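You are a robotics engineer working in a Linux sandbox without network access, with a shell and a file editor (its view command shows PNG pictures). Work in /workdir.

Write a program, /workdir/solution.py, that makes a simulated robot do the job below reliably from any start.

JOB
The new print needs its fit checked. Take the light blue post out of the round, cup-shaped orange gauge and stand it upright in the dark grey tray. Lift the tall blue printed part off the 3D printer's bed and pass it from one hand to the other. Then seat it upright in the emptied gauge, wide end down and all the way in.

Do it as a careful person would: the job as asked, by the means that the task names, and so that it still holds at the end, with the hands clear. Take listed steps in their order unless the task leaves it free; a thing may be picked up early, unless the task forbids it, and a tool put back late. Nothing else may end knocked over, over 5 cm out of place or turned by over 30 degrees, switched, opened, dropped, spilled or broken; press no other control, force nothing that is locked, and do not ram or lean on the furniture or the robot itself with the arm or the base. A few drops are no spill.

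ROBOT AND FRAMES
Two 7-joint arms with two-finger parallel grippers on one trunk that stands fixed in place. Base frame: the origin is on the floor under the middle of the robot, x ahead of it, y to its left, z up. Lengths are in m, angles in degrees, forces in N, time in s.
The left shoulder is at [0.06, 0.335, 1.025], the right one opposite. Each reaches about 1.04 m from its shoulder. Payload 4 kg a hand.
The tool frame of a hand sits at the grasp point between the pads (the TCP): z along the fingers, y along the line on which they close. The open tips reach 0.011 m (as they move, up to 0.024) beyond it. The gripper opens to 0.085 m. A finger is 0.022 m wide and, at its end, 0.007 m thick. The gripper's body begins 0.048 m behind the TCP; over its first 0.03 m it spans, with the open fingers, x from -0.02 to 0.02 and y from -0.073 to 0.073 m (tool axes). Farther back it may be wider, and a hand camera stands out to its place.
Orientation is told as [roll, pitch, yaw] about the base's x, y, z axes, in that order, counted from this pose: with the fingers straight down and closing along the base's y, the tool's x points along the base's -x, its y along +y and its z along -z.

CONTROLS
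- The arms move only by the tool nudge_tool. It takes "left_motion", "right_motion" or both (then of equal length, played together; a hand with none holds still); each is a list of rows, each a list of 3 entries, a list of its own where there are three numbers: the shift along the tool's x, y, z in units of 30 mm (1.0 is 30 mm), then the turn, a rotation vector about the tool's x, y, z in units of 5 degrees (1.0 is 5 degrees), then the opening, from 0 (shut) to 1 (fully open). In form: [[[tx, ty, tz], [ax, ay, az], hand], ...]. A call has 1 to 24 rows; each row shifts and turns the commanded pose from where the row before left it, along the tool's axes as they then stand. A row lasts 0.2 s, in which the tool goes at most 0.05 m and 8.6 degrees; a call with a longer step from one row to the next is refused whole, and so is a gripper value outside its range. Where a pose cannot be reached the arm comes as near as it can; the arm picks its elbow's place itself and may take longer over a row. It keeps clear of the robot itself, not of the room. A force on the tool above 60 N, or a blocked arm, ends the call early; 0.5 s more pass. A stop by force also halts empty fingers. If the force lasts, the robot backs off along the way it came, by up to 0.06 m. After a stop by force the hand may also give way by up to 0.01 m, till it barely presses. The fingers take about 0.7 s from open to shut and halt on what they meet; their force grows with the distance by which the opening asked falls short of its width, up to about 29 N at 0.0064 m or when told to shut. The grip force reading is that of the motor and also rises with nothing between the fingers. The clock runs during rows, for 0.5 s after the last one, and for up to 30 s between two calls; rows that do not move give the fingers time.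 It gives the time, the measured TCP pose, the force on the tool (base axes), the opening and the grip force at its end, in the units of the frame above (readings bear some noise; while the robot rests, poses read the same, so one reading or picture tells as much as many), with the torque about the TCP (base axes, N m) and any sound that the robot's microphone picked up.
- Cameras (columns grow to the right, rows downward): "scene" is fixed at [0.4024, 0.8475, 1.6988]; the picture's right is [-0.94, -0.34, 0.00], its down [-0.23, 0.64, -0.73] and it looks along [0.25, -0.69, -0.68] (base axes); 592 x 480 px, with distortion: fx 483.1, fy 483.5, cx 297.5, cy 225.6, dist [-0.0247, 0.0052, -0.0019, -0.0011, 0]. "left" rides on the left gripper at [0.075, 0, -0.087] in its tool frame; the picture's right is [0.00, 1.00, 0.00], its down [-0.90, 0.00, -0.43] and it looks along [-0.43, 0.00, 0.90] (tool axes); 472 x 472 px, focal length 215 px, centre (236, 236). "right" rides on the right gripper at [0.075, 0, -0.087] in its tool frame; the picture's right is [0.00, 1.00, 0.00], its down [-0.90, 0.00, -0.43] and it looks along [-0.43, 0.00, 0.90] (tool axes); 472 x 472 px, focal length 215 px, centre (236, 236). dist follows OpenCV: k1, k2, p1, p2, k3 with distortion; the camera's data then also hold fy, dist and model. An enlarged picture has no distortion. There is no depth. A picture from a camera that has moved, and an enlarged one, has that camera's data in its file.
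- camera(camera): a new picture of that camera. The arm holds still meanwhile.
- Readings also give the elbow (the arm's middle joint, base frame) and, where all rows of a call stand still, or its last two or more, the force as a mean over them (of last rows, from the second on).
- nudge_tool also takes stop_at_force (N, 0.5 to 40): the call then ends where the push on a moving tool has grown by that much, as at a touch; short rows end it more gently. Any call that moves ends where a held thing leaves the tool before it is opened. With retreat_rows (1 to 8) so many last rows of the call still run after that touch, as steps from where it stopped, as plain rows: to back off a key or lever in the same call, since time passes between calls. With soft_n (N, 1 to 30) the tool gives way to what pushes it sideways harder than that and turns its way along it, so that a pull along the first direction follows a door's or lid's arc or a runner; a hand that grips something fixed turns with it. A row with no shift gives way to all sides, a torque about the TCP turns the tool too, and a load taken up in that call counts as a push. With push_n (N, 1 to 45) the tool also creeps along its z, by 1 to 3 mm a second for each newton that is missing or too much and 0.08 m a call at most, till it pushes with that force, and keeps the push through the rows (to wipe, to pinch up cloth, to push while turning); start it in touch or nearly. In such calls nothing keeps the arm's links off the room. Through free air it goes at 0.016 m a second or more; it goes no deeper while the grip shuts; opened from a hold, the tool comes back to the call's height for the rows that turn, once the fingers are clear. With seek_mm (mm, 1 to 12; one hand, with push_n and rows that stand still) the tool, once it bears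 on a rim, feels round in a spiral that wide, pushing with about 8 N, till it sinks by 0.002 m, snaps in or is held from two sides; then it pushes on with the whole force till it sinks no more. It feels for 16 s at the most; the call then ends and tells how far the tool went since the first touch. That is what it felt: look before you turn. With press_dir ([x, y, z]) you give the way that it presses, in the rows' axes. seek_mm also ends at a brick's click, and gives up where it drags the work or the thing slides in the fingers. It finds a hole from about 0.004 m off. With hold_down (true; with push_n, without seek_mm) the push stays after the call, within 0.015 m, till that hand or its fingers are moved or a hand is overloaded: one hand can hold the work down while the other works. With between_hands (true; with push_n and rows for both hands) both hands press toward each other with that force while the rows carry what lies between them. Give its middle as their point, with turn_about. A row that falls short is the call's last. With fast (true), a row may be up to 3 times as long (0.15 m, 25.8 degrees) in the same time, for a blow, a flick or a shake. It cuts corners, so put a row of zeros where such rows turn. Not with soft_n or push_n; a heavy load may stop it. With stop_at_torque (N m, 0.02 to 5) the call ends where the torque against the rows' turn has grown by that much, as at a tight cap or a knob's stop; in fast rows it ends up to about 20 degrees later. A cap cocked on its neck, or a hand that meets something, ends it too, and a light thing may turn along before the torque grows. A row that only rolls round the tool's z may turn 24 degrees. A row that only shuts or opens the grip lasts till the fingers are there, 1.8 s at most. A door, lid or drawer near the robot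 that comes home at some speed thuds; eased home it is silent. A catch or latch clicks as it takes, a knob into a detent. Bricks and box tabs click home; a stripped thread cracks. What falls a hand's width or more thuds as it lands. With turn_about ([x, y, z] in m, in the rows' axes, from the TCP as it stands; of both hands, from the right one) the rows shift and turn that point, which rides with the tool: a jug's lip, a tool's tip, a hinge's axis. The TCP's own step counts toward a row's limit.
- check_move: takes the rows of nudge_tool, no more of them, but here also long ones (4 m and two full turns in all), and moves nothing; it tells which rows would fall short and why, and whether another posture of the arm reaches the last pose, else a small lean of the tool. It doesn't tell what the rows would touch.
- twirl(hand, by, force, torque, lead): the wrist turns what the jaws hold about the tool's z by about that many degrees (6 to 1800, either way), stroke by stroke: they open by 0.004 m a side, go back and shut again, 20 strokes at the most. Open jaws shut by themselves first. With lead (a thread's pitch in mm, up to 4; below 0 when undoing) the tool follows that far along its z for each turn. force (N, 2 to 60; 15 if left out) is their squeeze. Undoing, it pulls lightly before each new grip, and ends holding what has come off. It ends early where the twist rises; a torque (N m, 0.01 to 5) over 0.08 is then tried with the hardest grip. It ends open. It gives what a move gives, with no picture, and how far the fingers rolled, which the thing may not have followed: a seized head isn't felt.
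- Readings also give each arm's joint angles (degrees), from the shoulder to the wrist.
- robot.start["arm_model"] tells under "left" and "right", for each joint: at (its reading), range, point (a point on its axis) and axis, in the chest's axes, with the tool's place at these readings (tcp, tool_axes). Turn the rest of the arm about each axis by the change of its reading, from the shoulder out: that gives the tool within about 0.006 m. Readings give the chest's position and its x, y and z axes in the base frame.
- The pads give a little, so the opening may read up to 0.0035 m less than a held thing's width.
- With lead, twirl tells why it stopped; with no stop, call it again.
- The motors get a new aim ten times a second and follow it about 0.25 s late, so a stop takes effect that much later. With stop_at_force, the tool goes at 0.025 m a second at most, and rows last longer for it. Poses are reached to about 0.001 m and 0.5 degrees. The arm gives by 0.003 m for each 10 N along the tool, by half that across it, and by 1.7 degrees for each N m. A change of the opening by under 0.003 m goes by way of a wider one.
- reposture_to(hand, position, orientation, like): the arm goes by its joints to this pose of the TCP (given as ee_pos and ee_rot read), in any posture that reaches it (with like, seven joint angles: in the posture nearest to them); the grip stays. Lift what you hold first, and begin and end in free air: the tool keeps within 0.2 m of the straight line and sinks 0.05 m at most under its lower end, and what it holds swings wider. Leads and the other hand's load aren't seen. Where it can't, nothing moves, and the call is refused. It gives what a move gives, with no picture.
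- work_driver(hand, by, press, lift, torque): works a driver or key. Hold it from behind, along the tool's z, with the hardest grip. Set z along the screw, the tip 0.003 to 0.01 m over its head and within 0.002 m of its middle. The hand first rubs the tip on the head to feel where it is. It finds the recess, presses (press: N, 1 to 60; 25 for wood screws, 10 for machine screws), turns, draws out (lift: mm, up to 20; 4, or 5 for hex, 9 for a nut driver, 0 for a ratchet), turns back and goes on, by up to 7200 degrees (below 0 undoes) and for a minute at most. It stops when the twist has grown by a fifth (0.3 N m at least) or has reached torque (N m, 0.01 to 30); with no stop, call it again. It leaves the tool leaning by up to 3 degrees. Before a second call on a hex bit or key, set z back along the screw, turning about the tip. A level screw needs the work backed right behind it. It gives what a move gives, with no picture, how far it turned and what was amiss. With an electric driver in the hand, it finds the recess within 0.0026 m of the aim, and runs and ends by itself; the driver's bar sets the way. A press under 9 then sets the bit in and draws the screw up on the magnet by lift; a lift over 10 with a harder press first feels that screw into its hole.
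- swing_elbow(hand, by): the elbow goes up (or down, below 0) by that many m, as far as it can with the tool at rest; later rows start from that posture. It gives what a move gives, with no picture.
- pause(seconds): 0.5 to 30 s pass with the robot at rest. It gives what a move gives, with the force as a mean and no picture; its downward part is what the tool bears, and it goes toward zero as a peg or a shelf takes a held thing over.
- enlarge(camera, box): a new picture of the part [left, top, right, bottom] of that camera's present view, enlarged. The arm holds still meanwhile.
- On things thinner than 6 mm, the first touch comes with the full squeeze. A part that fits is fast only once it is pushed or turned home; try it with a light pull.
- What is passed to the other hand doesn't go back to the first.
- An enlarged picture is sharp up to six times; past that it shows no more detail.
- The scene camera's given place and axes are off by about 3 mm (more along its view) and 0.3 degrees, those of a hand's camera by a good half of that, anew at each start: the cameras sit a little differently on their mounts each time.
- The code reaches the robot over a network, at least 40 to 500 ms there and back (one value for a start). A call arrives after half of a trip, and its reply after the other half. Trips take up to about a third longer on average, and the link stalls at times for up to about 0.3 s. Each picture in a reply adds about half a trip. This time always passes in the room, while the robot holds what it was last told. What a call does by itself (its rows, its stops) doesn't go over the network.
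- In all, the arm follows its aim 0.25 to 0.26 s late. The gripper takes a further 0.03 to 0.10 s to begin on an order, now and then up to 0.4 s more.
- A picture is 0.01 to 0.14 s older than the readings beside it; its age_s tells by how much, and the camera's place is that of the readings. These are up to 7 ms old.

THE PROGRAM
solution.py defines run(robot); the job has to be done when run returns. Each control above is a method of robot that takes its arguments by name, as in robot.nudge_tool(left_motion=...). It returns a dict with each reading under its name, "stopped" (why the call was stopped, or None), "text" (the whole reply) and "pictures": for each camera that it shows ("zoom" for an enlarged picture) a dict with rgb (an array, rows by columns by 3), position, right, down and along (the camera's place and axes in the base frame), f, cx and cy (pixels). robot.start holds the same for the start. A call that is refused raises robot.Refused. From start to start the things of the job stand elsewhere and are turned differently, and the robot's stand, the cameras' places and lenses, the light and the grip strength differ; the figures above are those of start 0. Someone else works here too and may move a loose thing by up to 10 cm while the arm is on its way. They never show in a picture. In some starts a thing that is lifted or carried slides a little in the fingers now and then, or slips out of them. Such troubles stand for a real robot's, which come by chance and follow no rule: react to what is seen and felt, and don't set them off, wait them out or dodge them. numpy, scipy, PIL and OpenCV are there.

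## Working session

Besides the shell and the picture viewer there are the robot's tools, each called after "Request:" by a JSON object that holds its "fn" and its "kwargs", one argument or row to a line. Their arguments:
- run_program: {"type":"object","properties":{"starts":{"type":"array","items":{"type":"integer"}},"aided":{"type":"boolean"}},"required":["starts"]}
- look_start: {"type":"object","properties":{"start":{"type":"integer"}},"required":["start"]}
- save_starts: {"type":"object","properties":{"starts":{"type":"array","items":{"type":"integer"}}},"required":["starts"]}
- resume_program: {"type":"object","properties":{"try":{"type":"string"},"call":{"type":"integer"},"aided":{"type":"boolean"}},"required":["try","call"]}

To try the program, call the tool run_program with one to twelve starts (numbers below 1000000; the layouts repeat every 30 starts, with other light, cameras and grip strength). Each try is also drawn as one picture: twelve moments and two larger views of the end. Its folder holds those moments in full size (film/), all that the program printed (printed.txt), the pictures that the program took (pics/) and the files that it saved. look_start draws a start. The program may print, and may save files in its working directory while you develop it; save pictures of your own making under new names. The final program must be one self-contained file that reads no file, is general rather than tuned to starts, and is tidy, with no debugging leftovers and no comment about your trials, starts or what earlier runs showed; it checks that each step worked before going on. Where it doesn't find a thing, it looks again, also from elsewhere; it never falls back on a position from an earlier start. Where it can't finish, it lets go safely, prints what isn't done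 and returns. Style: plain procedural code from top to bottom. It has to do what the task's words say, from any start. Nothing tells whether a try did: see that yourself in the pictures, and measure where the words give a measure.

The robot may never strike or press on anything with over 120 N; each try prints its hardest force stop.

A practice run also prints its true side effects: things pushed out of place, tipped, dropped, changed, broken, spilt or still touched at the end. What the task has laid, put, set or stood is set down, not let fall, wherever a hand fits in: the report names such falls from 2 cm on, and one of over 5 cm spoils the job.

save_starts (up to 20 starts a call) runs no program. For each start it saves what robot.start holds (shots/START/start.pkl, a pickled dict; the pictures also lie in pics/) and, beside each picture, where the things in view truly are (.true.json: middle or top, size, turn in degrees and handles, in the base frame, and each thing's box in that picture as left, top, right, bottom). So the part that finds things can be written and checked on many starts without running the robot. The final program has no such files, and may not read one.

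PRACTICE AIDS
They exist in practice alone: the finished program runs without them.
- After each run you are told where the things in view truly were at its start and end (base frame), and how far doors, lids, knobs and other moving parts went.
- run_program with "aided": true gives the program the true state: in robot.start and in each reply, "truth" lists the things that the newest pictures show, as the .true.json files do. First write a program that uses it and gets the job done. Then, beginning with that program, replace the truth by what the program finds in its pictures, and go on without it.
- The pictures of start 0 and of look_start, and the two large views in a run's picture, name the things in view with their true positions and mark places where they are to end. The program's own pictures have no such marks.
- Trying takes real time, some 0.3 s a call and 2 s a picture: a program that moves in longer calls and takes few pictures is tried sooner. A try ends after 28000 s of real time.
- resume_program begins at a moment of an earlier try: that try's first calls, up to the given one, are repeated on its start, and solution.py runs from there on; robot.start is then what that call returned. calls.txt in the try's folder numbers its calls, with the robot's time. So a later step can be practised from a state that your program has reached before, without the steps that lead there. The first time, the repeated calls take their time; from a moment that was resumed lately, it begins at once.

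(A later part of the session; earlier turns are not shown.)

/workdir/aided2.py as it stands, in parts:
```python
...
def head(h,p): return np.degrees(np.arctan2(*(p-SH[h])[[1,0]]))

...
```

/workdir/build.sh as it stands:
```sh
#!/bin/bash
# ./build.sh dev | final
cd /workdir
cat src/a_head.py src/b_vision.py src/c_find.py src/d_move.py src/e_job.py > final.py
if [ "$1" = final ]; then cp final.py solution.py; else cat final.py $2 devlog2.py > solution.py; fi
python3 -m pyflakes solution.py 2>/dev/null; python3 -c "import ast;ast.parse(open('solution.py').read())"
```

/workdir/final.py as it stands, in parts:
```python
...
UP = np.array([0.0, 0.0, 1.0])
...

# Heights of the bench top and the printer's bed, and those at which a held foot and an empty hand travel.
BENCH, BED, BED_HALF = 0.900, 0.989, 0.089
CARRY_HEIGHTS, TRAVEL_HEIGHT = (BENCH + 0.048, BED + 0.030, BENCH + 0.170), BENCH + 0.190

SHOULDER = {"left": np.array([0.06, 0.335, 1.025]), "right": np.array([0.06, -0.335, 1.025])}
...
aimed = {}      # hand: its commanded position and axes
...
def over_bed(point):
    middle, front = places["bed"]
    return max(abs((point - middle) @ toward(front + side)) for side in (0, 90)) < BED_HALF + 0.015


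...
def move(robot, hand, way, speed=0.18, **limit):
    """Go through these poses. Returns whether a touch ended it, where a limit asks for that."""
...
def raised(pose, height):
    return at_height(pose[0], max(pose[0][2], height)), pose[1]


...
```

```bash
cd /workdir && cat src/e_job.py
```

```text
# ---------------------------------------------------------------- handling a piece

def held_place(hand, pose=None):
    position, axes = pose or measured(hand)
    return position + axes @ held[hand][1], axes @ held[hand][2]


def firmly_held(hand):
    return -held[hand][1] @ held[hand][2] < PIECE_HEIGHT - 0.008


def pose_for(hand, foot, heading):
    """The hand's pose that has its piece upright on this spot, with the fingers along a heading."""
    axes = aimed[hand][1]
    axes = tipping(axes @ held[hand][2]).T @ axes
    axes = turn(UP, heading - bearing(axes[:, 2])) @ axes
    return foot - axes @ held[hand][1], axes


def fit_in_hand(robot, hand, name, foot, axis, from_the_side=False):
    """Foot and axis, in the tool frame, of a piece between the fingers, from a guess in that frame.
    The hand's own camera sees only the end beyond the fingers; a tilt takes the other hand's view as well."""
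    position, axes = measured(hand)
    height, deeper = -foot @ axis, np.cross(axis, [0, 1, 0])
    views = [without(view, OTHER[name]) for view in look(robot, *([hand, OTHER[hand]] if from_the_side else [hand]))]

    def place(numbers):
        turned = turn([0, 1, 0], numbers[3]) @ axis
        gripped = foot + height * axis + numbers[0] * deeper + [0, numbers[1], 0]
        return position + axes @ (gripped - (height + numbers[2]) * turned), axes @ turned

    spread = [0.002, 0.002, 0.02, 2 if from_the_side else 0.001]
    fits = [fit(views, PIECE, "blue", place, [0, 0, slid, 0], spread) for slid in (0, 0.025)]
    best = max(fits, key=lambda place: agreements(views, PIECE, "blue", *place).sum())
    if agreements(views, PIECE, "blue", *best).max() < 0.15:
        return None
    return axes.T @ (best[0] - position), axes.T @ best[1]


def check_hold(robot, hand, from_the_side=False):
    """See how far the piece has slid in the fingers and, from the side, how it has turned in them."""
    name, foot, axis = held[hand]
    seen = fit_in_hand(robot, hand, name, foot, axis, from_the_side)
    if seen is None:
        foot = -PIECE_HEIGHT * axis
    elif from_the_side:
        foot, axis = seen[0] * [1, 0, 1], seen[1] if np.linalg.norm(seen[1] - axis) > 0.02 else axis
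    else:
        foot = foot + (seen[0] - foot) @ axis * axis
    held[hand] = name, foot, axis
    if not firmly_held(hand):
        raise Trouble(f"the {name} has slid to the tips of the {hand} fingers")


def grasp_pose(foot, axis, height, heading, dip):
    return foot + height * axis, tipping(axis) @ aim(heading, dip)


def close_on(robot, hand, name, pose):
    """From a pose drawn back from it, go on to this grasp of a piece, and shut the fingers."""
    move(robot, hand, [pose], 0.07)
    foot, axis = places[name]
    position, axes = measured(hand)
    foot, axis = axes.T @ (foot - position), axes.T @ axis
    seen = fit_in_hand(robot, hand, name, foot, axis)
    if seen is None or np.linalg.norm(seen[0] - foot) > 0.012:
        raise Trouble(f"the {name} is not in the middle of the {hand} fingers")
    set_fingers(robot, hand, 0.0)
    if not holds(hand):
        raise Trouble(f"the {hand} fingers did not get the {name}")
    held[hand] = name, foot * [1, 0, 1], unit(axis * [1, 0, 1])


def pick_up(robot, hand, name, height, heading, dip):
    """Grip a standing piece this far above its foot, from as near to this heading and dip as there is room for."""
    for _ in range(6):
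        foot, axis = places[name]
        options = []
        for aside in range(-60, 61, 10):
            for steeper in (0, -10, 10, -20, 20):
                pose = grasp_pose(foot, axis, height, heading + aside, max(dip + steeper, 6))
                options.append((abs(aside) + 3 * abs(steeper), [drawn_back(pose, 0.12), pose, (pose[0] + 0.03 * UP, pose[1])]))
        chosen = go_to_best(robot, hand, options, [name])
        if chosen is None:
            raise Trouble(f"the {hand} hand has no way to the {name}")
        way = chosen[1]
        axes = way[1][1]
        for distance, allowed in ((0.06, 0.02), (0, 0.01)):
            foot, axis = places[name]
            seen = find_piece(look(robot, hand), name, foot, 0.05)
            if seen is None or np.linalg.norm(seen[0] - foot) > allowed or seen[1] @ axis < 0.98:
                break
            places[name] = seen
            pose = seen[0] + height * seen[1], axes
            if distance == 0:
                return close_on(robot, hand, name, pose)
            move(robot, hand, [drawn_back(pose, distance)], 0.1)
        move(robot, hand, way[:1], 0.1)
        if lean(locate_piece(robot, name, 0.2)[1]) > 45:
            break
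    raise Trouble(f"the {name} is not where it was seen")


def shift(robot, hand, foot, heading):
    """Take the held piece's foot along a straight line, in short legs with a check of the hold after each."""
    aimed[hand] = measured(hand)
    start, start_heading = held_place(hand)[0], bearing(aimed[hand][1][:, 2])
    turned = wrapped(heading - start_heading)
    legs = int(np.linalg.norm(foot - start) / 0.045) + 1
    stations = [(start + (foot - start) * i / legs, start_heading + turned * i / legs) for i in range(legs + 1)]
    for station in stations[1:]:
        for _ in range(3):
            move(robot, hand, [pose_for(hand, *station)], 0.07)
            check_hold(robot, hand)
            if np.linalg.norm(held_place(hand)[0] - station[0]) < 0.005:
                break


def carry(robot, hand, spot, heading):
    """Lift the held piece as far as the things on its way need, and carry it to over a spot."""
    aimed[hand] = measured(hand)
    start, start_heading = held_place(hand)[0], bearing(aimed[hand][1][:, 2])
    spheres = obstacles(hand)
    for height in CARRY_HEIGHTS:
        for aside in (0, -15, 15, -30, 30):
            way = [pose_for(hand, at_height(start, height), start_heading), pose_for(hand, at_height(spot, height), heading + aside)]
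            if in_reach(hand, way[1:]) and keeps_clear(hand, way, spheres, 0.012) and can_follow(robot, hand, way):
                if abs(start[2] - height) > 0.005:
                    shift(robot, hand, at_height(start, height), start_heading)
                return shift(robot, hand, at_height(spot, height), heading + aside)
    raise Trouble(f"the {hand} hand has no clear way for the {held[hand][0]}")


def touch_down(robot, hand):
    """Lower the held piece slowly until it bears on something."""
    position, axes = aimed[hand] = measured(hand)
    return move(robot, hand, [(position - (held_place(hand)[0][2] - BENCH + 0.012) * UP, axes)], 0.02, stop_at_force=3)


def let_go(robot, hand, opening=1.0):
    """Open the fingers and draw the hand back from what was between them."""
    if hand in held:
        places[held[hand][0]] = held_place(hand)
        del held[hand]
    if grip[hand] < 1:
        if readings[hand + "_opening"] < 0.02:
            # Shut fingers may be resting on top of what slipped out of them.
            move(robot, hand, [(aimed[hand][0] + 0.03 * UP, aimed[hand][1])], 0.05)
        set_fingers(robot, hand, opening)
        move(robot, hand, [drawn_back(aimed[hand], 0.10)], 0.1)


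def free_spots():
    """Spots of the bench between printer and gauge, with room for a piece to stand."""
    gauge, (bed, front), (tray, tray_heading) = places["gauge"], places["bed"], places["tray"]
    spots = [at_height(gauge + (bed - gauge) * share + aside * toward(front - 90), BENCH)
             for share in np.linspace(0, 0.6, 13) for aside in np.linspace(-0.02, 0.16, 10)]
    return [spot for spot in spots if apart(spot, gauge) > 0.095 and beyond_tray(spot - tray, tray_heading) > 0.055
            and (spot - bed) @ toward(front) > 0.17]


def carry_aside(robot, hand):
    """Carry a piece that is firmly held to over the nearest free spot."""
    if hand in held and firmly_held(hand) and lean(held_place(hand)[1]) < 45:
        foot = held_place(hand)[0]
        spot = min(free_spots(), key=lambda spot: apart(spot, foot), default=foot)
        carry(robot, hand, spot, bearing(aimed[hand][1][:, 2]))


def set_down(robot, hand):
    if hand in held and readings[hand + "_contact_force"][2] < 2.5:
        touch_down(robot, hand)


def lying_grasp(foot, axis, height, roll, dip, flip):
    """A grasp of a lying piece from above, drawn back as far as the finger tips need to clear its floor."""
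    position, axes = grasp_pose(foot, axis, height, bearing(axis) + roll, dip)
    axes = axes @ turn(UP, flip)
    lowest = min(foot[2] - FOOT_RADIUS * np.hypot(*axis[:2]), (foot + 0.134 * axis)[2] - SHAFT_RADIUS)
    in_tray = beyond_tray(position - places["tray"][0], places["tray"][1]) < 0
    floor = BED if lowest > BED - 0.02 else BENCH + TRAY_FLOOR * in_tray
    tips = np.array([[x, side * y, z] for x in (-0.011, 0.011) for side in (-1, 1) for y, z in ((0.031, 0.021), (0.023, 0.023))])
    back = (floor + 0.002 - (position + tips @ axes.T)[:, 2].min()) / max(-axes[2, 2], 0.1)
    return drawn_back((position, axes), max(back, 0)), back


def lying_grasps(foot, axis):
    """Options for gripping a lying piece. Those that dip toward its foot are the best for standing it up."""
    options = []
    for grasp in product((0.072, 0.088, 0.105, 0.124), range(-60, 61, 15), range(-25, 46, 10), (0, 180)):
        height, roll, dip, flip = grasp
        pose, back = lying_grasp(foot, axis, *grasp)
        if back < 0.015 and (dip > 20 or (flip == 0 and height > 0.08)):
            cost = abs(roll) + abs(dip - 20) + 500 * abs(height - 0.09) + flip / 6
            options.append((cost, [drawn_back(pose, 0.09), pose], grasp))
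    return options


def erect(robot, hand):
    """Turn a piece that was gripped lying upright, on the way to a free spot. Returns whether there was room.
    A hand that would then point upward stays level, which leaves the piece a lean that it rights itself from."""
    start, spheres, options = aimed[hand], obstacles(hand), []
    spots = sorted(free_spots(), key=lambda spot: apart(spot, start[0]))[:48:8]
    for spot, height, aside in product(spots, (BENCH + 0.14, BENCH + 0.19), range(-75, 76, 15)):
        heading = bearing(spot - SHOULDER[hand]) + aside
        position, axes = pose_for(hand, at_height(spot, CARRY_HEIGHTS[0]), heading)
        end = position, turn(toward(heading + 90), max(87 - lean(axes[:, 2]), 0)) @ axes
        way = [raised(between(start, end, 0.4), height), raised(end, height), end]
        options.append((turn_between(start, end) + 500 * (height + apart(spot, start[0])), way))
    for _, way in sorted(options, key=lambda option: option[0]):
        landing = way[-1][0] - (held_place(hand, way[-1])[0][2] - BENCH) * UP, way[-1][1]
        leaving = [landing, drawn_back(landing, 0.10)]
        if (in_reach(hand, [start] + way + leaving) and keeps_clear(hand, leaving, spheres, 0.008, with_load=False)
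                and keeps_clear(hand, [start] + way, spheres, 0.004) and can_follow(robot, hand, way + leaving)):
            move(robot, hand, way, 0.07)
            return True
    return False


def stand_up(robot, hand, name, tried):
    """Pick up a piece that has fallen over, by a grasp unlike those tried, and stand it on a free spot."""
    locate_gauge(robot)
    locate_tray(robot)
    set_fingers(robot, hand, 0.56)
    for _ in range(4):
        foot, axis = places[name]
        options = [option for option in lying_grasps(foot, axis) if option[2][2:] not in tried]
        chosen = go_to_best(robot, hand, options, [name], 0)
        if chosen is None:
            raise Trouble(f"the {hand} hand cannot reach the fallen {name}")
        seen, seen_axis = locate_piece(robot, name, 0.15)
        if np.linalg.norm(seen + 0.09 * seen_axis - foot - 0.09 * axis) < 0.005 and seen_axis @ axis > 0.98:
            break
    tried.append(chosen[2][2:])
    pose, _ = lying_grasp(*places[name], *chosen[2])
    move(robot, hand, [drawn_back(pose, 0.06)], 0.1)
    close_on(robot, hand, name, pose)
    move(robot, hand, [drawn_back(pose, 0.06)], 0.07)
    if erect(robot, hand):
        touch_down(robot, hand)
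    else:
        move(robot, hand, [pose], 0.02, stop_at_force=3)
    let_go(robot, hand, 0.56)
    go_to_rest(robot, hand)
    set_fingers(robot, hand, 1.0)


def take(robot, hand, name, height, heading, dip):
    """Find a piece, stand it up if it has fallen over, and grip it."""
    tried = []
    for _ in range(4):
        if lean(locate_piece(robot, name, 0.3)[1]) < 45:
            return pick_up(robot, hand, name, height, heading, dip)
        stand_up(robot, hand, name, tried)
    raise Trouble(f"the {name} has fallen over and could not be stood up")


# ---------------------------------------------------------------- the job

def post_is_in_tray(robot):
    foot, axis = locate_piece(robot, "post", 0.2)
    tray, heading = locate_tray(robot)
    return lean(axis) < 5 and foot[2] < BENCH + 0.014 and beyond_tray(foot - tray, heading) < -0.025


def part_is_seated(robot):
    foot, axis = locate_piece(robot, "part", 0.2)
    gauge = locate_gauge(robot)
    return lean(axis) < 4 and foot[2] < BENCH + GAUGE_FLOOR + 0.006 and apart(foot, gauge) < 0.012


def post_into_tray(robot):
    take(robot, "left", "post", 0.072, bearing(places["post"][0] - SHOULDER["left"]) - 30, 35)
    tray, _ = locate_tray(robot)
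    for _ in range(4):
        carry(robot, "left", tray, bearing(tray - SHOULDER["left"]) - 20)
        tray, _ = locate_tray(robot)
        if apart(tray, held_place("left")[0]) < 0.012 and touch_down(robot, "left"):
            check_hold(robot, "left")
            if held_place("left")[0][2] < BENCH + TRAY_FLOOR + 0.009:
                let_go(robot, "left")
                break
    if "left" in held or not post_is_in_tray(robot):
        raise Trouble("the post does not stand in the tray")


def plan_pass():
    """A spot between printer and gauge where both hands have room: the foot, and the two hands' headings."""
    gauge, (bed, front) = places["gauge"], places["bed"]
    options = [(300 * (height - BENCH) + 100 * distance + abs(around) / 10 + abs(aside) / 8 + abs(spread - 110) / 5,
                at_height(gauge + distance * toward(bearing(bed - gauge) + around), height), front + 170 + aside, spread)
               for height in (CARRY_HEIGHTS[0], BENCH + 0.075, BENCH + 0.11) for distance in (0.10, 0.13, 0.16)
               for around in (0, -15, 20, 40, 60) for aside in range(-30, 31, 10) for spread in (110, 100, 120)]
    spheres = obstacles("left", "right")
    for _, foot, heading, spread in sorted(options, key=lambda option: option[0]):
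        giving, taking = pose_for("left", foot, heading), grasp_pose(foot, UP, 0.066, heading + spread, 12)
        ways = {"left": [giving, drawn_back(giving, 0.10)], "right": [drawn_back(taking, 0.11), taking]}
        if all(in_reach(hand, way) and keeps_clear(hand, way, spheres, 0.012) for hand, way in ways.items()):
            return foot, heading, heading + spread
    raise Trouble("there is no room to pass the part")


def pass_part(robot):
    take(robot, "left", "part", 0.100, places["bed"][1] + 195, 10)
    locate_gauge(robot)
    locate_piece(robot, "post", 0.15)
    foot, giving, taking = plan_pass()
    bed, front = places["bed"]
    start = held_place("left")[0]
    if over_bed(start):
        carry(robot, "left", start + (0.175 - (start - bed) @ toward(front)) * toward(front), front + 180)
    carry(robot, "left", foot, giving)
    shift(robot, "left", foot, giving)
    pose = grasp_pose(foot, UP, 0.066, taking, 12)
    if go_to_best(robot, "right", [(0, [drawn_back(pose, 0.11)])]) is None:
        raise Trouble("the right hand has no way to the part")
    for distance in (0.055, 0):
        check_hold(robot, "left", from_the_side=True)
        if held_place("left")[0][2] < foot[2] - 0.005:
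            shift(robot, "left", foot, giving)
        seen, axis = places["part"] = held_place("left")
        pose = grasp_pose(seen, axis, 0.066, taking, 12)
        if distance:
            move(robot, "right", [drawn_back(pose, distance)], 0.1)
    close_on(robot, "right", "part", pose)
    del held["left"]
    set_fingers(robot, "left", 1.0)


def insert(robot, side):
    """Dip one edge of the foot into the gauge, slide it against the wall, straighten the part and push it home."""
    foot, heading = held_place("right")[0], bearing(aimed["right"][1][:, 2])
    upright, along = pose_for("right", foot, heading)[1], toward(heading + 90 * side)
    rim = places["gauge"] + GAUGE_HEIGHT * UP

    def pose(ahead, above, tilt):
        axes = turn(np.cross(UP, along), tilt) @ upright
        return rim + ahead * along + above * UP - axes @ held["right"][1], axes

    above = 0.012
    for ahead in (-0.010, -0.005, -0.001, 0.002, 0.0055):
        move(robot, "right", [pose(ahead, above, 10)], 0.02)
        move(robot, "right", [pose(ahead, -0.008, 10)], 0.01, stop_at_force=2)
        above = held_place("right")[0][2] - rim[2]
    move(robot, "right", [pose(0.007, above - 0.004, 0)], 0.007, stop_at_force=6)
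    touched = move(robot, "right", [pose(0.007, -0.034, 0)], 0.02, stop_at_force=6)
    check_hold(robot, "right")
    return touched and held_place("right")[0][2] < BENCH + GAUGE_FLOOR + 0.006


def seat_part(robot):
    if "right" in held:
        move(robot, "left", [drawn_back(aimed["left"], 0.10)], 0.1)
    else:
        take(robot, "right", "part", 0.070, bearing(places["part"][0] - SHOULDER["right"]), 15)
    for side in (1, -1):
        for _ in range(4):
            watch(robot, "left", places["gauge"] + 0.06 * UP, bearing(places["gauge"] - SHOULDER["left"]) - 30, 0.17)
            gauge = locate_gauge(robot)
            carry(robot, "right", gauge, bearing(gauge - SHOULDER["right"]))
            if apart(locate_gauge(robot), held_place("right")[0]) < 0.015:
                break
        check_hold(robot, "right", from_the_side=True)
        if insert(robot, side):
            let_go(robot, "right")
            break
    if "right" in held or not part_is_seated(robot):
        raise Trouble("the part is not seated in the gauge")


def clear_hands(robot):
    """Set down whatever is still held, and take both hands to where they wait."""
    for hand in ("right", "left"):
        for step in (carry_aside, set_down, let_go, go_to_rest):
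            try:
                step(robot, hand)
            except (Trouble, robot.Refused) as trouble:
                print("While clearing the hands:", trouble)


def check_the_end(robot):
    """With the hands out of the way, see that both pieces are still where they belong, and mend it if not."""
    clear_hands(robot)
    if not post_is_in_tray(robot):
        post_into_tray(robot)
    if not part_is_seated(robot):
        seat_part(robot)


def run(robot):
    readings.update(robot.start)
    for hand in SHOULDER:
        aimed[hand], grip[hand] = measured(hand), 1.0
    to_do = [(survey, "find the things"),
             (post_into_tray, "stand the post in the tray"),
             (pass_part, "pass the part from hand to hand"),
             (seat_part, "seat the part in the gauge"),
             (check_the_end, "make sure that both pieces are in place")]
    clear_hands(robot)
    failures = 0
    while to_do and failures < 4:
        step, words = to_do[0]
        try:
            step(robot)
            to_do, failures = to_do[1:], 0
        except (Trouble, robot.Refused) as trouble:
            print(f"Trying to {words}: {trouble}")
            failures += 1
            clear_hands(robot)
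    clear_hands(robot)
    if to_do:
        print("Not done: " + "; ".join(words for _, words in to_do))
    else:
        print("The post stands in the tray and the part is seated in the gauge.")
```

```bash
cd /workdir && cat src/b_vision.py src/c_find.py
```

```text
# ---------------------------------------------------------------- seeing

def view_of(picture):
    """A picture without distortion, with its camera, its colour masks and their edge pixels."""
    rgb, f, cx, cy = picture["rgb"], picture["f"], picture["cx"], picture["cy"]
    if "dist" in picture:
        lens = np.array([[f, 0, cx], [0, picture["fy"], cy], [0, 0, 1.0]])
        plain = np.array([[f, 0, cx], [0, f, cy], [0, 0, 1.0]])
        rgb = cv2.undistort(rgb, lens, np.array(picture["dist"], float), None, plain)
    rgb = cv2.GaussianBlur(rgb, (0, 0), 0.6)
    hue, saturation, value = np.moveaxis(cv2.cvtColor(rgb, cv2.COLOR_RGB2HSV).astype(int), 2, 0)
    blueness = rgb[..., 2].astype(int) - rgb[..., 0]
    core = (hue >= 86) & (hue <= 106) & (saturation > 100) & (blueness > 14)
    fringe = cv2.dilate(core.astype(np.uint8), np.ones((3, 3), np.uint8)) > 0
    view = {"position": np.array(picture["position"], float), "f": f, "centre": np.array([cx, cy]) - 0.5,
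            "axes": np.array([picture["right"], picture["down"], picture["along"]], float),
            "saturation": saturation, "value": value,
            "blue": fringe & (blueness > 10),
            "orange": (hue >= 5) & (hue <= 17) & (saturation > 125) & (value > 35)}
    for colour in ("blue", "orange"):
        mask = cv2.morphologyEx(view[colour].astype(np.uint8), cv2.MORPH_CLOSE, np.ones((3, 3), np.uint8))
        blobs = cv2.findContours(mask, cv2.RETR_EXTERNAL, cv2.CHAIN_APPROX_NONE)[0]
        blobs = [blob for blob in blobs if cv2.contourArea(blob) > 40]
        view[colour] = cv2.drawContours(np.zeros_like(mask), blobs, -1, 1, cv2.FILLED)
        view[colour + " blobs"] = [blob[:, 0].astype(float) for blob in blobs]
    return view


def project(view, points):
    local = (np.asarray(points) - view["position"]) @ view["axes"].T
    return view["centre"] + view["f"] * local[..., :2] / np.maximum(local[..., 2:], 0.01)


def on_plane(view, pixels, height):
    """Where the rays of these pixels meet a level plane."""
    slopes = (np.asarray(pixels, float) - view["centre"]) / view["f"]
    rays = np.concatenate([slopes, np.ones_like(slopes[..., :1])], -1) @ view["axes"]
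    return view["position"] + rays * (height - view["position"][2]) / np.minimum(rays[..., 2:], -0.02)


def pixels_per_metre(view, point):
    return view["f"] / max((point - view["position"]) @ view["axes"][2], 0.03)


def silhouette(view, shape, foot, axis):
    """The convex polygons that a solid covers in a view."""
    across = unit(np.cross(axis, [0.6, 0.8, 0.0] if abs(axis[2]) > 0.7 else UP))
    angles = np.linspace(0, 2 * np.pi, 32, endpoint=False)[:, None]
    ring = np.cos(angles) * across + np.sin(angles) * np.cross(axis, across)
    polygons = []
    for section in shape:
        pixels = project(view, np.vstack([foot + height * axis + radius * ring for radius, height in section]))
        polygons.append(pixels[cv2.convexHull(pixels.astype(np.float32), returnPoints=False)[:, 0]])
    return polygons


def outside_by(polygons, pixels):
    """Signed distance of pixels from the union of convex polygons."""
    distances = []
    for corners in polygons:
        sides = np.roll(corners, -1, 0) - corners
        normals = np.c_[sides[:, 1], -sides[:, 0]] / np.maximum(np.hypot(*sides.T), 1e-9)[:, None]
        distances.append((pixels @ normals.T - (corners * normals).sum(1)).max(1))
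    return np.min(distances, 0)


def edges_near(view, colour, polygons, margin):
    """Edge pixels of that colour close to a silhouette, leaving out the picture's border."""
    edges = np.vstack(view[colour + " blobs"] + [np.zeros((0, 2))])
    edges = edges[(edges > 1).all(1) & (edges < np.array(view[colour].shape[::-1]) - 2).all(1)]
    return edges[outside_by(polygons, edges) < margin]


def fit(views, shape, colour, place, guess, spread):
    """Fit a solid's outline to the colour's edges. place(numbers) gives its foot and axis;
    spread tells how far each number is expected to be from its guess."""
    guess, spread = np.array(guess, float), np.array(spread, float)
    numbers = guess
    for margin, softness in ((0.030, 0.005), (0.008, 0.001)):
        foot, axis = place(numbers)
        evidence = []
        for view in views:
            scale = pixels_per_metre(view, foot + shape[-1][-1][1] / 2 * axis)
            edges = edges_near(view, colour, silhouette(view, shape, foot, axis), margin * scale)
            if len(edges) > 15:
                evidence.append((view, edges[::1 + len(edges) // 250], max(softness * scale, 0.8), min(1, scale / 900)))

        def misfit(steps):
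            errors = [steps]
            for view, edges, soft, weight in evidence:
                off = (outside_by(silhouette(view, shape, *place(guess + steps * spread)), edges) + 0.5) / soft
                # An edge inside the outline may be that of something in front, so it counts for less.
                errors.append(weight * np.where(off > 0, 1.0, -0.7) * np.sqrt(np.log1p(off ** 2)))
            return np.concatenate(errors)

        steps = least_squares(misfit, (numbers - guess) / spread, method="lm", max_nfev=120, xtol=1e-3, ftol=1e-4).x
        numbers = guess + steps * spread
    return place(numbers)


def agreement(view, shape, colour, foot, axis):
    """From 0 to 1: how much of a solid's outline the view shows as an edge of its colour."""
    polygons = silhouette(view, shape, foot, axis)
    outline = np.vstack([np.linspace(a, b, int(np.clip(np.hypot(*(b - a)), 1, 500)), endpoint=False)
                         for corners in polygons for a, b in zip(corners, np.roll(corners, -1, 0))])
    outline = outline[outside_by(polygons, outline) > -0.3]
    tolerance = max(1.8, 0.0018 * pixels_per_metre(view, foot + shape[-1][-1][1] / 2 * axis))
    edges = edges_near(view, colour, polygons, tolerance)
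    if len(edges) < 25:
        return 0.0
    return float(np.mean(cKDTree(edges).query(outline)[0] < tolerance))



def agreements(views, shape, colour, foot, axis):
    return np.array([agreement(view, shape, colour, foot, axis) for view in views])


def blobs_near(views, colour, height, near, within):
    """The outlines of that colour, of about a piece's size, as points on a level plane."""
    for view in views:
        for blob in view[colour + " blobs"]:
            middle = on_plane(view, blob.mean(0), height)
            size = np.hypot(*np.ptp(blob, axis=0)) / pixels_per_metre(view, middle)
            if 0.04 < size < 0.25 and apart(middle, near) < within:
                yield middle, on_plane(view, blob, height)


def upright_fits(views, shape, colour, floor, near, within):
    """Possible places (foot, axis) of a thing that stands on a floor."""
    seeds = [near]
    for middle, _ in blobs_near(views, colour, floor + 0.45 * shape[-1][-1][1], near, within):
        if all(apart(middle, seed) > 0.012 for seed in seeds):
            seeds.append(middle)
    fits = [fit(views, shape, colour, lambda numbers: (numbers, UP), at_height(seed, floor), [0.02, 0.02, 0.0005])
            for seed in seeds]
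    return [(foot, axis) for foot, axis in fits if abs(foot[2] - floor) < 0.008 and apart(foot, near) < within]


def lying_fits(views, floor, slope, near, within):
    """Possible places (foot, axis) of a piece whose foot lies on a floor and whose shaft rises at this slope."""
    height = floor + (FOOT_RADIUS + 0.06 * slope) / np.hypot(1, slope)

    def place(numbers):
        axis = unit(toward(numbers[2]) + slope * UP)
        return at_height(numbers, height) - 0.06 * axis, axis

    fits = []
    for middle, outline in blobs_near(views, "blue", height, near, within):
        heading = bearing(np.linalg.eigh(np.cov(outline.T))[1][:, -1])
        fits += [fit(views, PIECE, "blue", place, [*middle[:2], heading + flip], [0.02, 0.02, 20]) for flip in (0, 180)]
    return fits


def free_fit(views, foot, axis):
    """The place of a piece that may lean any way, from a first guess."""
    def place(numbers):
        leaning = tipping(axis) @ unit(np.array([numbers[3], numbers[4], 1.0]))
        return numbers[:3] - 0.06 * leaning, leaning

    return fit(views, PIECE, "blue", place, [*(foot + 0.06 * axis), 0, 0], [0.01, 0.01, 0.01, 0.2, 0.2])


def without(view, name):
    """The view without the blue edges of a piece whose place is known."""
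    if name not in places:
        return view
    foot, axis = places[name]
    polygons, margin = silhouette(view, PIECE, foot, axis), 0.010 * pixels_per_metre(view, foot)
    blobs = [blob[outside_by(polygons, blob) > margin] for blob in view["blue blobs"]]
    return {**view, "blue blobs": [blob for blob in blobs if len(blob) > 25]}


def over_bed(point):
    middle, front = places["bed"]
    return max(abs((point - middle) @ toward(front + side)) for side in (0, 90)) < BED_HALF + 0.015


def find_piece(views, name, near, within):
    """Foot and axis of the post or the part, be it standing, leaning or lying; None if it is not seen."""
    views = [without(view, OTHER[name]) for view in views]

    def merit(place):
        return np.sum(agreements(views, PIECE, "blue", *place) ** 2)

    def supported(place):
        lowest = min(place[0][2] - FOOT_RADIUS * np.hypot(*place[1][:2]), place[0][2] + PIECE_HEIGHT * place[1][2])
        on_bench = -0.012 < lowest - BENCH < 0.04 and (lean(place[1]) > 45 or not over_bed(place[0]))
        return on_bench or (abs(lowest - BED) < 0.012 and over_bed(place[0] + 0.05 * place[1]))

    floors = (BENCH + TRAY_FLOOR, BED)
    fits = [place for floor in floors for place in upright_fits(views, PIECE, "blue", floor, near, within) if supported(place)]
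    standing = max(fits, key=merit, default=None)
    for floor, slope in ((BENCH, LYING_SLOPE), (BENCH, PROPPED_SLOPE), (BED, LYING_SLOPE)):
        fits += filter(supported, lying_fits(views, floor, slope, near, within))
    fits = [free_fit(views, *place) for place in sorted(fits, key=merit)[-4:]]
    best = max(filter(supported, fits), key=merit, default=standing)
    if standing is not None and (merit(standing) > 0.8 * merit(best)
                                 or (lean(best[1]) < 8 and abs(best[0][2] - standing[0][2]) < 0.010)):
        best = standing
    return best if best is not None and agreements(views, PIECE, "blue", *best).max() > 0.5 else None


def find_gauge(views, near, within):
    """The middle of the gauge's base; None if it is not seen."""
    feet = [foot for foot, _ in upright_fits(views, GAUGE, "orange", BENCH, near, within)]
    best = max(feet, key=lambda foot: np.sum(agreements(views, GAUGE, "orange", foot, UP) ** 2), default=None)
    seen = best is not None and agreements(views, GAUGE, "orange", best, UP).max() > 0.55
    return at_height(best, BENCH) if seen else None


def level_grid(half_size, cell):
    steps = np.arange(-round(half_size / cell), round(half_size / cell) + 1) * cell
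    return np.stack(np.meshgrid(steps, steps, [0.0], indexing="ij"), -1)[:, :, 0]


def pixels_of(view, points):
    """Row and column of each point in the view, and whether it lies in the picture, clear of the robot."""
    pixels = np.rint(project(view, points)).astype(int)
    rows, columns = view["value"].shape
    seen = ((pixels >= 0) & (pixels < [columns, rows])).all(-1) & ((points - view["position"]) @ view["axes"][2] > 0.02)
    pixels = np.clip(pixels[..., 1], 0, rows - 1), np.clip(pixels[..., 0], 0, columns - 1)
    return pixels, seen & (view["robot"][pixels] == 0)


def beyond_tray(offsets, heading):
    """How far points lie outside the tray's rim, given their offsets from its middle."""
    return (np.abs(np.stack([offsets @ toward(heading), offsets @ toward(heading + 90)], -1)) - TRAY_HALF).max(-1)


def find_tray(views, near, within):
    """The middle and heading of a plain dark grey rectangle on the pale bench; None if it is not seen."""
    cell = 0.005
    points = at_height(near, BENCH + TRAY_HEIGHT / 2) + level_grid(within + 0.16, cell)
    maps = []
    for view in views:
        pixels, seen = pixels_of(view, points)
        if seen.sum() > 1500:
            bench = max(np.percentile(view["value"][pixels][seen], 80), 1)
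            brightness = view["value"][pixels] / bench
            roughness = np.abs(view["value"] - cv2.blur(view["value"].astype(np.float32), (5, 5)))[pixels] / bench
            plain = seen & (view["saturation"][pixels] < 95)
            maps.append((plain & (brightness > 0.2) & (brightness < 0.68) & (roughness < 0.06), plain & (brightness > 0.72)))

    def mean(image, where):
        kernel = where / np.float32(where.sum())
        return np.maximum(cv2.filter2D(image.astype(np.float32), -1, kernel, borderType=cv2.BORDER_CONSTANT), 0)

    def scores(heading):
        beyond = beyond_tray(level_grid(0.16, cell), heading)
        inside, around = beyond < 0, (beyond > 0.005) & (beyond < 0.03)
        return sum((mean(grey - 2.0 * pale, inside) * mean(pale - 0.6 * grey, around) for grey, pale in maps),
                   np.zeros(points.shape[:2]))

    by_heading = {heading: scores(heading) for heading in range(0, 180, 5)}
    heading = max(by_heading, key=lambda heading: by_heading[heading].max())
    best = by_heading[heading]
    if "tray" in places and best.max() > 0.15:
        # A partly hidden tray is hard to place, so it counts as unmoved while its known place fits about as well.
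        known, known_heading = places["tray"]
        if by_heading[known_heading][np.linalg.norm((points - known)[..., :2], axis=-1) < 0.008].max(initial=0) > 0.7 * best.max():
            return places["tray"]
    return (at_height(points[np.unravel_index(best.argmax(), best.shape)], BENCH), heading) if best.max() > 0.45 else None


def find_bed(views):
    """The middle of the printer's orange bed and the heading of its open side; None if it is not seen."""
    squares = []
    for view in views:
        for blob in view["orange blobs"]:
            outline = on_plane(view, blob, BED)[:, :2].astype(np.float32)
            middle, sides, heading = cv2.minAreaRect(outline)
            filled = cv2.contourArea(cv2.convexHull(outline)) / max(sides[0] * sides[1], 1e-6)
            misfit = np.abs(np.array(sides) / (2 * BED_HALF) - 1).max() + max(0.0, 0.9 - filled)
            squares.append((misfit, np.array([*middle, BED]), heading))
    misfit, middle, heading = min(squares, key=lambda square: square[0], default=(1, None, None))
    if misfit > 0.2:
        return None
    front = bearing(places["gauge"] - middle)
    return middle, front + (heading - front + 45) % 90 - 45
```

```bash
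cd /workdir && python3 trace.py runs/021_start32 80 104; ls runs/022_start32 runs/022_start32/* | head -50; cat shots/0/pics/000_scene.true.json 2>/dev/null | head -80; ls shots | tr '\n' ' '
```

```text
       part~[1,0,-1]/0v0
82 take>pick_up>go_to_best l [782,115,1109] o 85 F [0,0,0] q [19,34,18,100,42,-44,-38]   
       part~[1,0,-1]/0v0
84 pass_part>take>pick_up l [833,85,1098] o 85 F [0,-1,0] q    
       part~[1,0,-1]/0v0
86 take>pick_up>close_on l [884,57,1087] o 85 F [1,1,0] q    
88 pick_up>close_on>set_fingers l [884,56,1087] o 31 F [0,1,0] q    
       left:h=99~[1,0,-1]/0v0
       gauge~[1,10]
       post~[3,12,0]/0v0
96 pass_part>carry>shift l [884,56,1119] o 31 F [0,-1,0] q    
       left:h=125~[1,0,1]/0v1
98 pass_part>carry>shift l [883,55,1144] o 0 F [0,0,0] q  stopped in row 2 (left hand): the held thing left the tool;   
   SAID Trying to pass the part from hand to hand: the part slipped out of the left hand
       part~[-1,0,-89]/0v0
99 clear_hands>let_go l [883,55,1157] o 0 F [-5,0,-11] q    
100 clear_hands>let_go>set_fingers l [883,55,1157] o 85 F [0,-1,0] q    
101 clear_hands>let_go l [798,106,1191] o 85 F [0,0,-1] q    
103 clear_hands>go_to_rest l [471,270,1171] o 85 F [0,0,0] q [1,-18,13,126,120,-34,-101]   
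end t 204.4 {'post': ([0.681, 0.462, 0.973], 0), 'tray': ([0.678, 0.443, 0.914], 0), 'part': ([0.529, 0.258, 0.975], 0), 'gauge': ([0.529, 0.258, 0.915], 0)}
runs/022_start32/calls.txt
runs/022_start32/film.png
runs/022_start32/printed.txt
runs/022_start32/solution.py
runs/022_start32/touch.png

runs/022_start32:
calls.txt
film
film.png
pics
printed.txt
solution.py
touch.png

runs/022_start32/film:
00_0s.png
01_12s.png
02_31s.png
03_37s.png
04_42s.png
05_55s.png
06_61s.png
07_74s.png
08_80s.png
09_87s.png
10_98s.png
11_100s.png

runs/022_start32/pics:
115_zoom.json
115_zoom.png
116_right.json
116_right.png
117_left.json
117_left.png
{"time_s": 0.0, "things": [{"name": "light blue printed post", "centre": [0.594, 0.24, 0.975], "size": [0.063, 0.063, 0.138], "yaw": 45.0, "tilt": 0, "foot_top_z": [0.906, 1.044], "box": [294, 244, 325, 300]}, {"name": "finished parts tray", "centre": [0.79, 0.439, 0.914], "size": [0.2, 0.13, 0.028], "yaw": -8.0, "tilt": 0, "foot_top_z": [0.9, 0.928], "box": [114, 296, 238, 393]}, {"name": "blue printed part", "centre": [0.917, 0.021, 1.058], "size": [0.063, 0.063, 0.138], "yaw": 45.0, "tilt": 0, "foot_top_z": [0.989, 1.127], "box": [200, 119, 227, 179]}, {"name": "orange flange gauge", "centre": [0.594, 0.24, 0.915], "size": [0.084, 0.084, 0.03], "yaw": 45.0, "tilt": 0, "foot_top_z": [0.9, 0.93], "box": [289, 274, 330, 313]}, {"name": "laptop", "centre": [0.598, -0.26, 0.91], "size": [0.372, 0.273, 0.02], "yaw": 45.0, "tilt": 0, "foot_top_z": [0.9, 0.92], "box": [297, 121, 434, 210]}, {"name": "rubber stamp", "centre": [0.3, -0.378, 0.939], "size": [0.062, 0.032, 0.078], "yaw": 45.0, "tilt": 0, "foot_top_z": [0.9, 0.978], "handles": [[0.3, -0.378, 0.961]]}, {"name": "near touch panel", "centre": [0.294, 0.579, 0.919], "size": [0.27, 0.2, 0.039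], "yaw": 49.0, "tilt": 0, "foot_top_z": [0.9, 0.939], "box": [342, 418, 511, 485]}]}0 1 10 11 12 13 14 15 16 17 18 19 2 20 21 22 23 24 25 26 27 28 29 3 30 31 32 33 34 35 36 37 38 39 4 5 6 7 8 9 
```

View /workdir/runs/022_start32/touch.png

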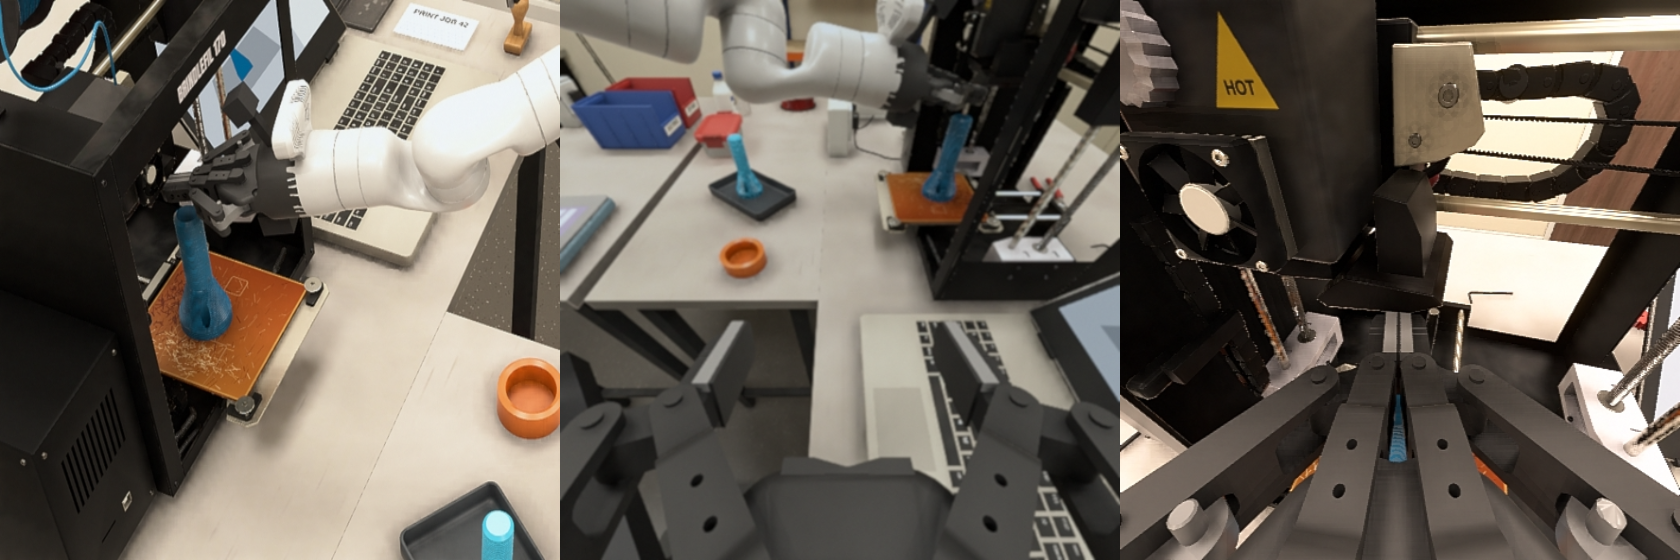

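```bash
cd /workdir; cat devlog2.py; cat summ.py; ls runs | tail -20
```

```text
# ---------------- development wrapper ----------------
import pickle as _pk, builtins as _bi, traceback as _tb, sys as _sys, copy as _cp
_run=run
class _Spy:
    def __init__(s,r): s.r=r; s.start=r.start; s.Refused=r.Refused; s.log=[('start',{},r.start,[],{})]
    def __getattr__(s,n):
        f=getattr(s.r,n)
        def g(**k):
            st=[];fr=_sys._getframe(1)
            while fr and fr.f_code.co_name!='run': st.append(fr.f_code.co_name); fr=fr.f_back
            state=_cp.deepcopy(dict(places=places,held=held,aimed=aimed,grip=grip))
            x=f(**k); s.log.append((n,k,x,[a for a in st[::-1] if a[0]!='<'],state)); return x
        return g
def run(robot):
    spy=_Spy(robot); said=[]
    def pr(*a,**k):
        m=' '.join(map(str,a)); said.append(f'[{len(spy.log)-1}] {m}'); spy.log[-1][2].setdefault('said',[]).append(m)
    globals()['print']=pr; globals()['_spy']=spy
    try: _run(spy)
    except BaseException:
        said.append(_tb.format_exc()[-900:])
    finally:
        _pk.dump(spy.log,open('spy.pkl','wb')); open('out.txt','w').write('\n'.join(said)+'\n')
        _bi.print('\n'.join(said)[-1000:])
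import pickle,sys,numpy as np
from scipy.spatial.transform import Rotation as Rot
N={'light blue printed post':'post','blue printed part':'part','finished parts tray':'tray','orange flange gauge':'gauge'}
for f in sys.argv[1:]:
    log=pickle.load(open(f+'/spy.pkl','rb'));now={};T={};prev={};prel={};ev=[];T0=None;F=0;qm=999;ins=0;pics=0
    for i,(n,k,r,st,state) in enumerate(log):
        now.update(r);T.update({N[t['name']]:t for t in r.get('truth',[]) if t['name'] in N});T0=T0 or dict(T)
        pics+=n=='camera'
        if n=='nudge_tool':
            F=max(F,*[np.linalg.norm(r[h+'_contact_force']) for h in('left','right')])
            qm=min(qm,*[(np.array([175,126,175,145,175,117,175])-np.abs(r[h+'_joint angles'])).min() for h in('left','right')])
            if 'heard' in r['text']: ev.append(f'{i} thud')
        if n=='camera' and st[-4:-1]==['insert','check_hold','fit_in_hand']: ins+=1
        for t in r.get('truth',[]):
            if t['name'] not in N: continue
            m=N[t['name']];c=np.array(t['centre']);hs=[h for h in('left','right') if m in('post','part') and .015<now[h+'_opening']<.07 and np.linalg.norm(c-now[h+'_ee_pos'])<.09]
            if hs:
                h=hs[0];R=Rot.from_euler('xyz',now[h+'_ee_rot'],degrees=True).as_matrix();rel=R.T@(c-now[h+'_ee_pos'])
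                if (m,h) in prel and np.linalg.norm(rel-prel[m,h])>.004: ev.append(f"{i} {m} slid {1000*np.linalg.norm(rel-prel[m,h]):.0f} {h[0]} tilt{t['tilt']}")
                prel[m,h]=rel
            else:
                prel={k:v for k,v in prel.items() if k[0]!=m}
                if m in prev and np.linalg.norm(c-prev[m])>.012: ev.append(f"{i} {'>'.join(st[:3])} {m} {prev[m]}->{c} tilt{t['tilt']}")
            prev[m]=c
        ev+=[f'{i} "{s[:110]}"' for s in r.get('said',[]) if 'The post stands' not in s]
    out=f"{f[5:]} t={now['t']:.0f} pics={pics} F={F:.0f} qmargin={qm:.0f} ins={ins}"
    if T:
        c={m:np.array(t['centre']) for m,t in T.items()};y=np.radians(T['tray']['yaw']);d=(c['post']-c['tray'])[:2]@np.array([[np.cos(y),-np.sin(y)],[np.sin(y),np.cos(y)]])
        ok=abs(c['post'][2]-.973)<.002 and T['post']['tilt']<2 and (abs(d)<[.065,.03]).all() and abs(c['part'][2]-.975)<.002 and np.linalg.norm((c['part']-c['gauge'])[:2])<.003
        out+=f" post{np.round(1000*d).astype(int)} gauge moved {1000*np.linalg.norm(c['gauge']-T0['gauge']['centre']):.0f} "+('OK' if ok else 'FAIL')
    print(out)
    for e in ev: print('     ',e)
017_start51
018_start33
018_start36
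018_start50
018_start51
019_start33
019_start36
019_start50
019_start51
020_start35
020_start41
020_start46
020_start49
020_start50
021_start32
021_start37
021_start43
021_start48
021_start53
022_start32
```

```bash
cd /workdir && python3 - <<'EOF'
import re
p='src/a_head.py'; s=open(p).read()
s=s.replace('''# Heights of the bench top and the printer's bed, and those at which a held foot and an empty hand travel.
BENCH, BED, BED_HALF = 0.900, 0.989, 0.089
CARRY_HEIGHTS, TRAVEL_HEIGHT = (BENCH + 0.048, BED + 0.030, BENCH + 0.170), BENCH + 0.190
''','''# Heights of the bench top and the printer's bed, and the highest that a grasp point may go under the print head.
BENCH, BED, UNDER_PRINT_HEAD = 0.900, 0.989, 1.147
BED_HALF = 0.089
# Heights at which a held foot and an empty hand travel.
CARRY_HEIGHTS, TRAVEL_HEIGHT = (BENCH + 0.048, BED + 0.030, BENCH + 0.170), BENCH + 0.190
''')
open(p,'w').write(s)
p='src/e_job.py'; s=open(p).read()
s=s.replace('''            move(robot, hand, [(aimed[hand][0] + 0.03 * UP, aimed[hand][1])], 0.05)
''','''            ceiling = UNDER_PRINT_HEAD if over_bed(aimed[hand][0]) else np.inf
            move(robot, hand, [raised(aimed[hand], min(aimed[hand][0][2] + 0.03, ceiling))], 0.05)
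''')
s=s.replace('''    for height in CARRY_HEIGHTS:
        for aside in (0, -15, 15, -30, 30):''','''    for height in CARRY_HEIGHTS[:2] if over_bed(start) else CARRY_HEIGHTS:
        for aside in (0, -15, 15, -30, 30):''')
open(p,'w').write(s)
p='src/b_vision.py'; s=open(p).read()
s=s.replace('\n\n\n\ndef agreements','\n\n\ndef agreements')
open(p,'w').write(s)
EOF
./build.sh dev; awk 'length>120' final.py | wc -l; awk '{print length}' final.py | sort -n | tail -5; cat x_slip.py; cat x_moved.py; cat t2.py
```

```text
16
128
129
130
131
133

import sys as _s
_move=move;_fired={};_rng=[]
KEYS=[('left','post'),('left','part'),('right','part')]
def _risky(key,foot):
    g=apart(foot,places['gauge'])
    if key==('left','post'):
        b=beyond_tray(foot-places['tray'][0],places['tray'][1])
        return (.02<g<.06 or abs(b)<.02)*.17
    if key==('left','part'):
        d=(foot-places['bed'][0])@toward(places['bed'][1])
        return (d>.08 and foot[2]>BENCH+.08)*.07
    return (.02<g<.055)*.25
def move(robot,hand,way,speed=.18,**limit):
    if not _rng: _rng.append(np.random.default_rng(int(1e4*abs(robot.start['left_ee_pos'][0]+7*robot.start['right_ee_pos'][1]))))
    if hand in held and _s._getframe(1).f_code.co_name=='shift':
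        key=(hand,held[hand][0])
        if key in KEYS and key not in _fired:
            for share in np.linspace(0,1,8)[1:]:
                pose=between(aimed[hand],way[-1],share)
                if _rng[0].random()<_risky(key,held_place(hand,pose)[0]):
                    _fired[key]=1;_move(robot,hand,[pose],speed)
                    z=[0,0,0]
                    readings.update(robot.nudge_tool(**{hand+'_motion':[[z,z,.42]]*2}))
                    readings.update(robot.nudge_tool(**{hand+'_motion':[[z,z,0]]*2}))
                    break
    return _move(robot,hand,way,speed,**limit)

import sys as _s
_locate=locate;_fired=set();_rng=[]
def locate(robot,name,finder,near,within):
    p=_locate(robot,name,finder,near,within)
    if not _rng: _rng.append(np.random.default_rng(int(1e4*abs(robot.start['left_ee_pos'][0]+7*robot.start['right_ee_pos'][1]))))
    caller=_s._getframe(2).f_code.co_name;key=(name,caller)
    if key in (('post','take'),('part','take'),('tray','post_into_tray'),('gauge','seat_part')) and key not in _fired:
        _fired.add(key);a=_rng[0].uniform(0,360);d=_rng[0].uniform(.04,.1)*toward(a)
        if name=='part': d*=.55
        if name=='post':
            d=np.linalg.norm(d)*toward(_rng[0].uniform(-150,-30) if _rng[0].random()<.7 else 150);places['gauge']=places['gauge']+d
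        p=p+d if name=='gauge' else (p[0]+d,p[1]);places[name]=p;print(name,np.round(1000*d[:2]))
    return p
import time
from ov import load
exec(open('src/a_head.py').read()+open('src/b_vision.py').read()+open('src/c_find.py').read().replace('    return tray\n','    globals()["BEST"]=best\n    return tray\n'))
mid=np.array([.7,.2,0])
for s in range(40):
    d,T=load(s);t0=time.time();places.clear()
    vs=[view_of(d['pictures'][c]) for c in ('scene','left','right')]
    def e(x,n): return None if x is None else np.round(1000*(x-T[n]['centre'])[:2]).astype(int) if n in T else '?'
    g=places['gauge']=find_gauge(vs,mid,.6)
    b=find_bed(vs)
    places['bed']=b or (np.array(T['blue printed part']['centre']),135)
    p=places['post']=find_piece(vs,'post',g,.05)
    q=b and find_piece(vs,'part',b[0],.12)
    t=find_tray(vs,mid,.45)
    print(s,'post',e(p[0],'light blue printed post'),round(lean(p[1])),'part',q and (e(q[0],'blue printed part'),round(lean(q[1]))),'tray',np.round(BEST,2),t and e(t[0],'finished parts tray'),'bed',b and (e(b[0],'blue printed part'),round(b[1])),round(time.time()-t0,1))
```

```bash
cd /workdir && grep -n '.\{121,\}' src/*.py
```

```text
src/a_head.py:1:"""Fit check of a new print: the post goes into the tray, the part from the printer to the other hand and into the gauge."""
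src/c_find.py:79:    fits = [place for floor in floors for place in upright_fits(views, PIECE, "blue", floor, near, within) if supported(place)]
src/c_find.py:130:            maps.append((plain & (brightness > 0.2) & (brightness < 0.68) & (roughness < 0.06), plain & (brightness > 0.72)))
src/c_find.py:148:        if by_heading[known_heading][np.linalg.norm((points - known)[..., :2], axis=-1) < 0.008].max(initial=0) > 0.7 * best.max():
src/c_find.py:150:    return (at_height(points[np.unravel_index(best.argmax(), best.shape)], BENCH), heading) if best.max() > 0.45 else None
src/d_move.py:11:                       for height, radius in ((0.026, 0.026), (0.05, 0.018), (0.075, 0.018), (0.1, 0.018), (0.122, 0.018))])
src/d_move.py:112:            rows.append([(axes.T @ (goal - position) / count / 0.03).tolist(), (twist / count / 5).tolist(), grip[hand]])
src/d_move.py:199:    if np.abs(np.subtract(readings[hand + "_joint angles"], REST_POSTURE)).max() > 45 or apart(aimed[hand][0], rest[0]) > 0.05:
src/d_move.py:202:            readings.update(robot.reposture_to(hand=hand, position=position, orientation=orientation.tolist(), like=REST_POSTURE))
src/d_move.py:231:                    cv2.circle(view["robot"], (column, row), int(1.15 * radius * pixels_per_metre(view, middle)), 1, cv2.FILLED)
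src/d_move.py:237:    options = [(abs(aside) + abs(dip - 35) + 400 * extra, [drawn_back((target, aim(heading + aside, dip)), distance + extra)])
src/d_move.py:257:    return locate(robot, name, lambda views, near, within: find_piece(views, name, near, within), places[name][0], within)
src/e_job.py:83:                options.append((abs(aside) + 3 * abs(steeper), [drawn_back(pose, 0.12), pose, (pose[0] + 0.03 * UP, pose[1])]))
src/e_job.py:127:            way = [pose_for(hand, at_height(start, height), start_heading), pose_for(hand, at_height(spot, height), heading + aside)]
src/e_job.py:184:    tips = np.array([[x, side * y, z] for x in (-0.011, 0.011) for side in (-1, 1) for y, z in ((0.031, 0.021), (0.023, 0.023))])
src/e_job.py:293:                at_height(gauge + distance * toward(bearing(bed - gauge) + around), height), front + 170 + aside, spread)
```

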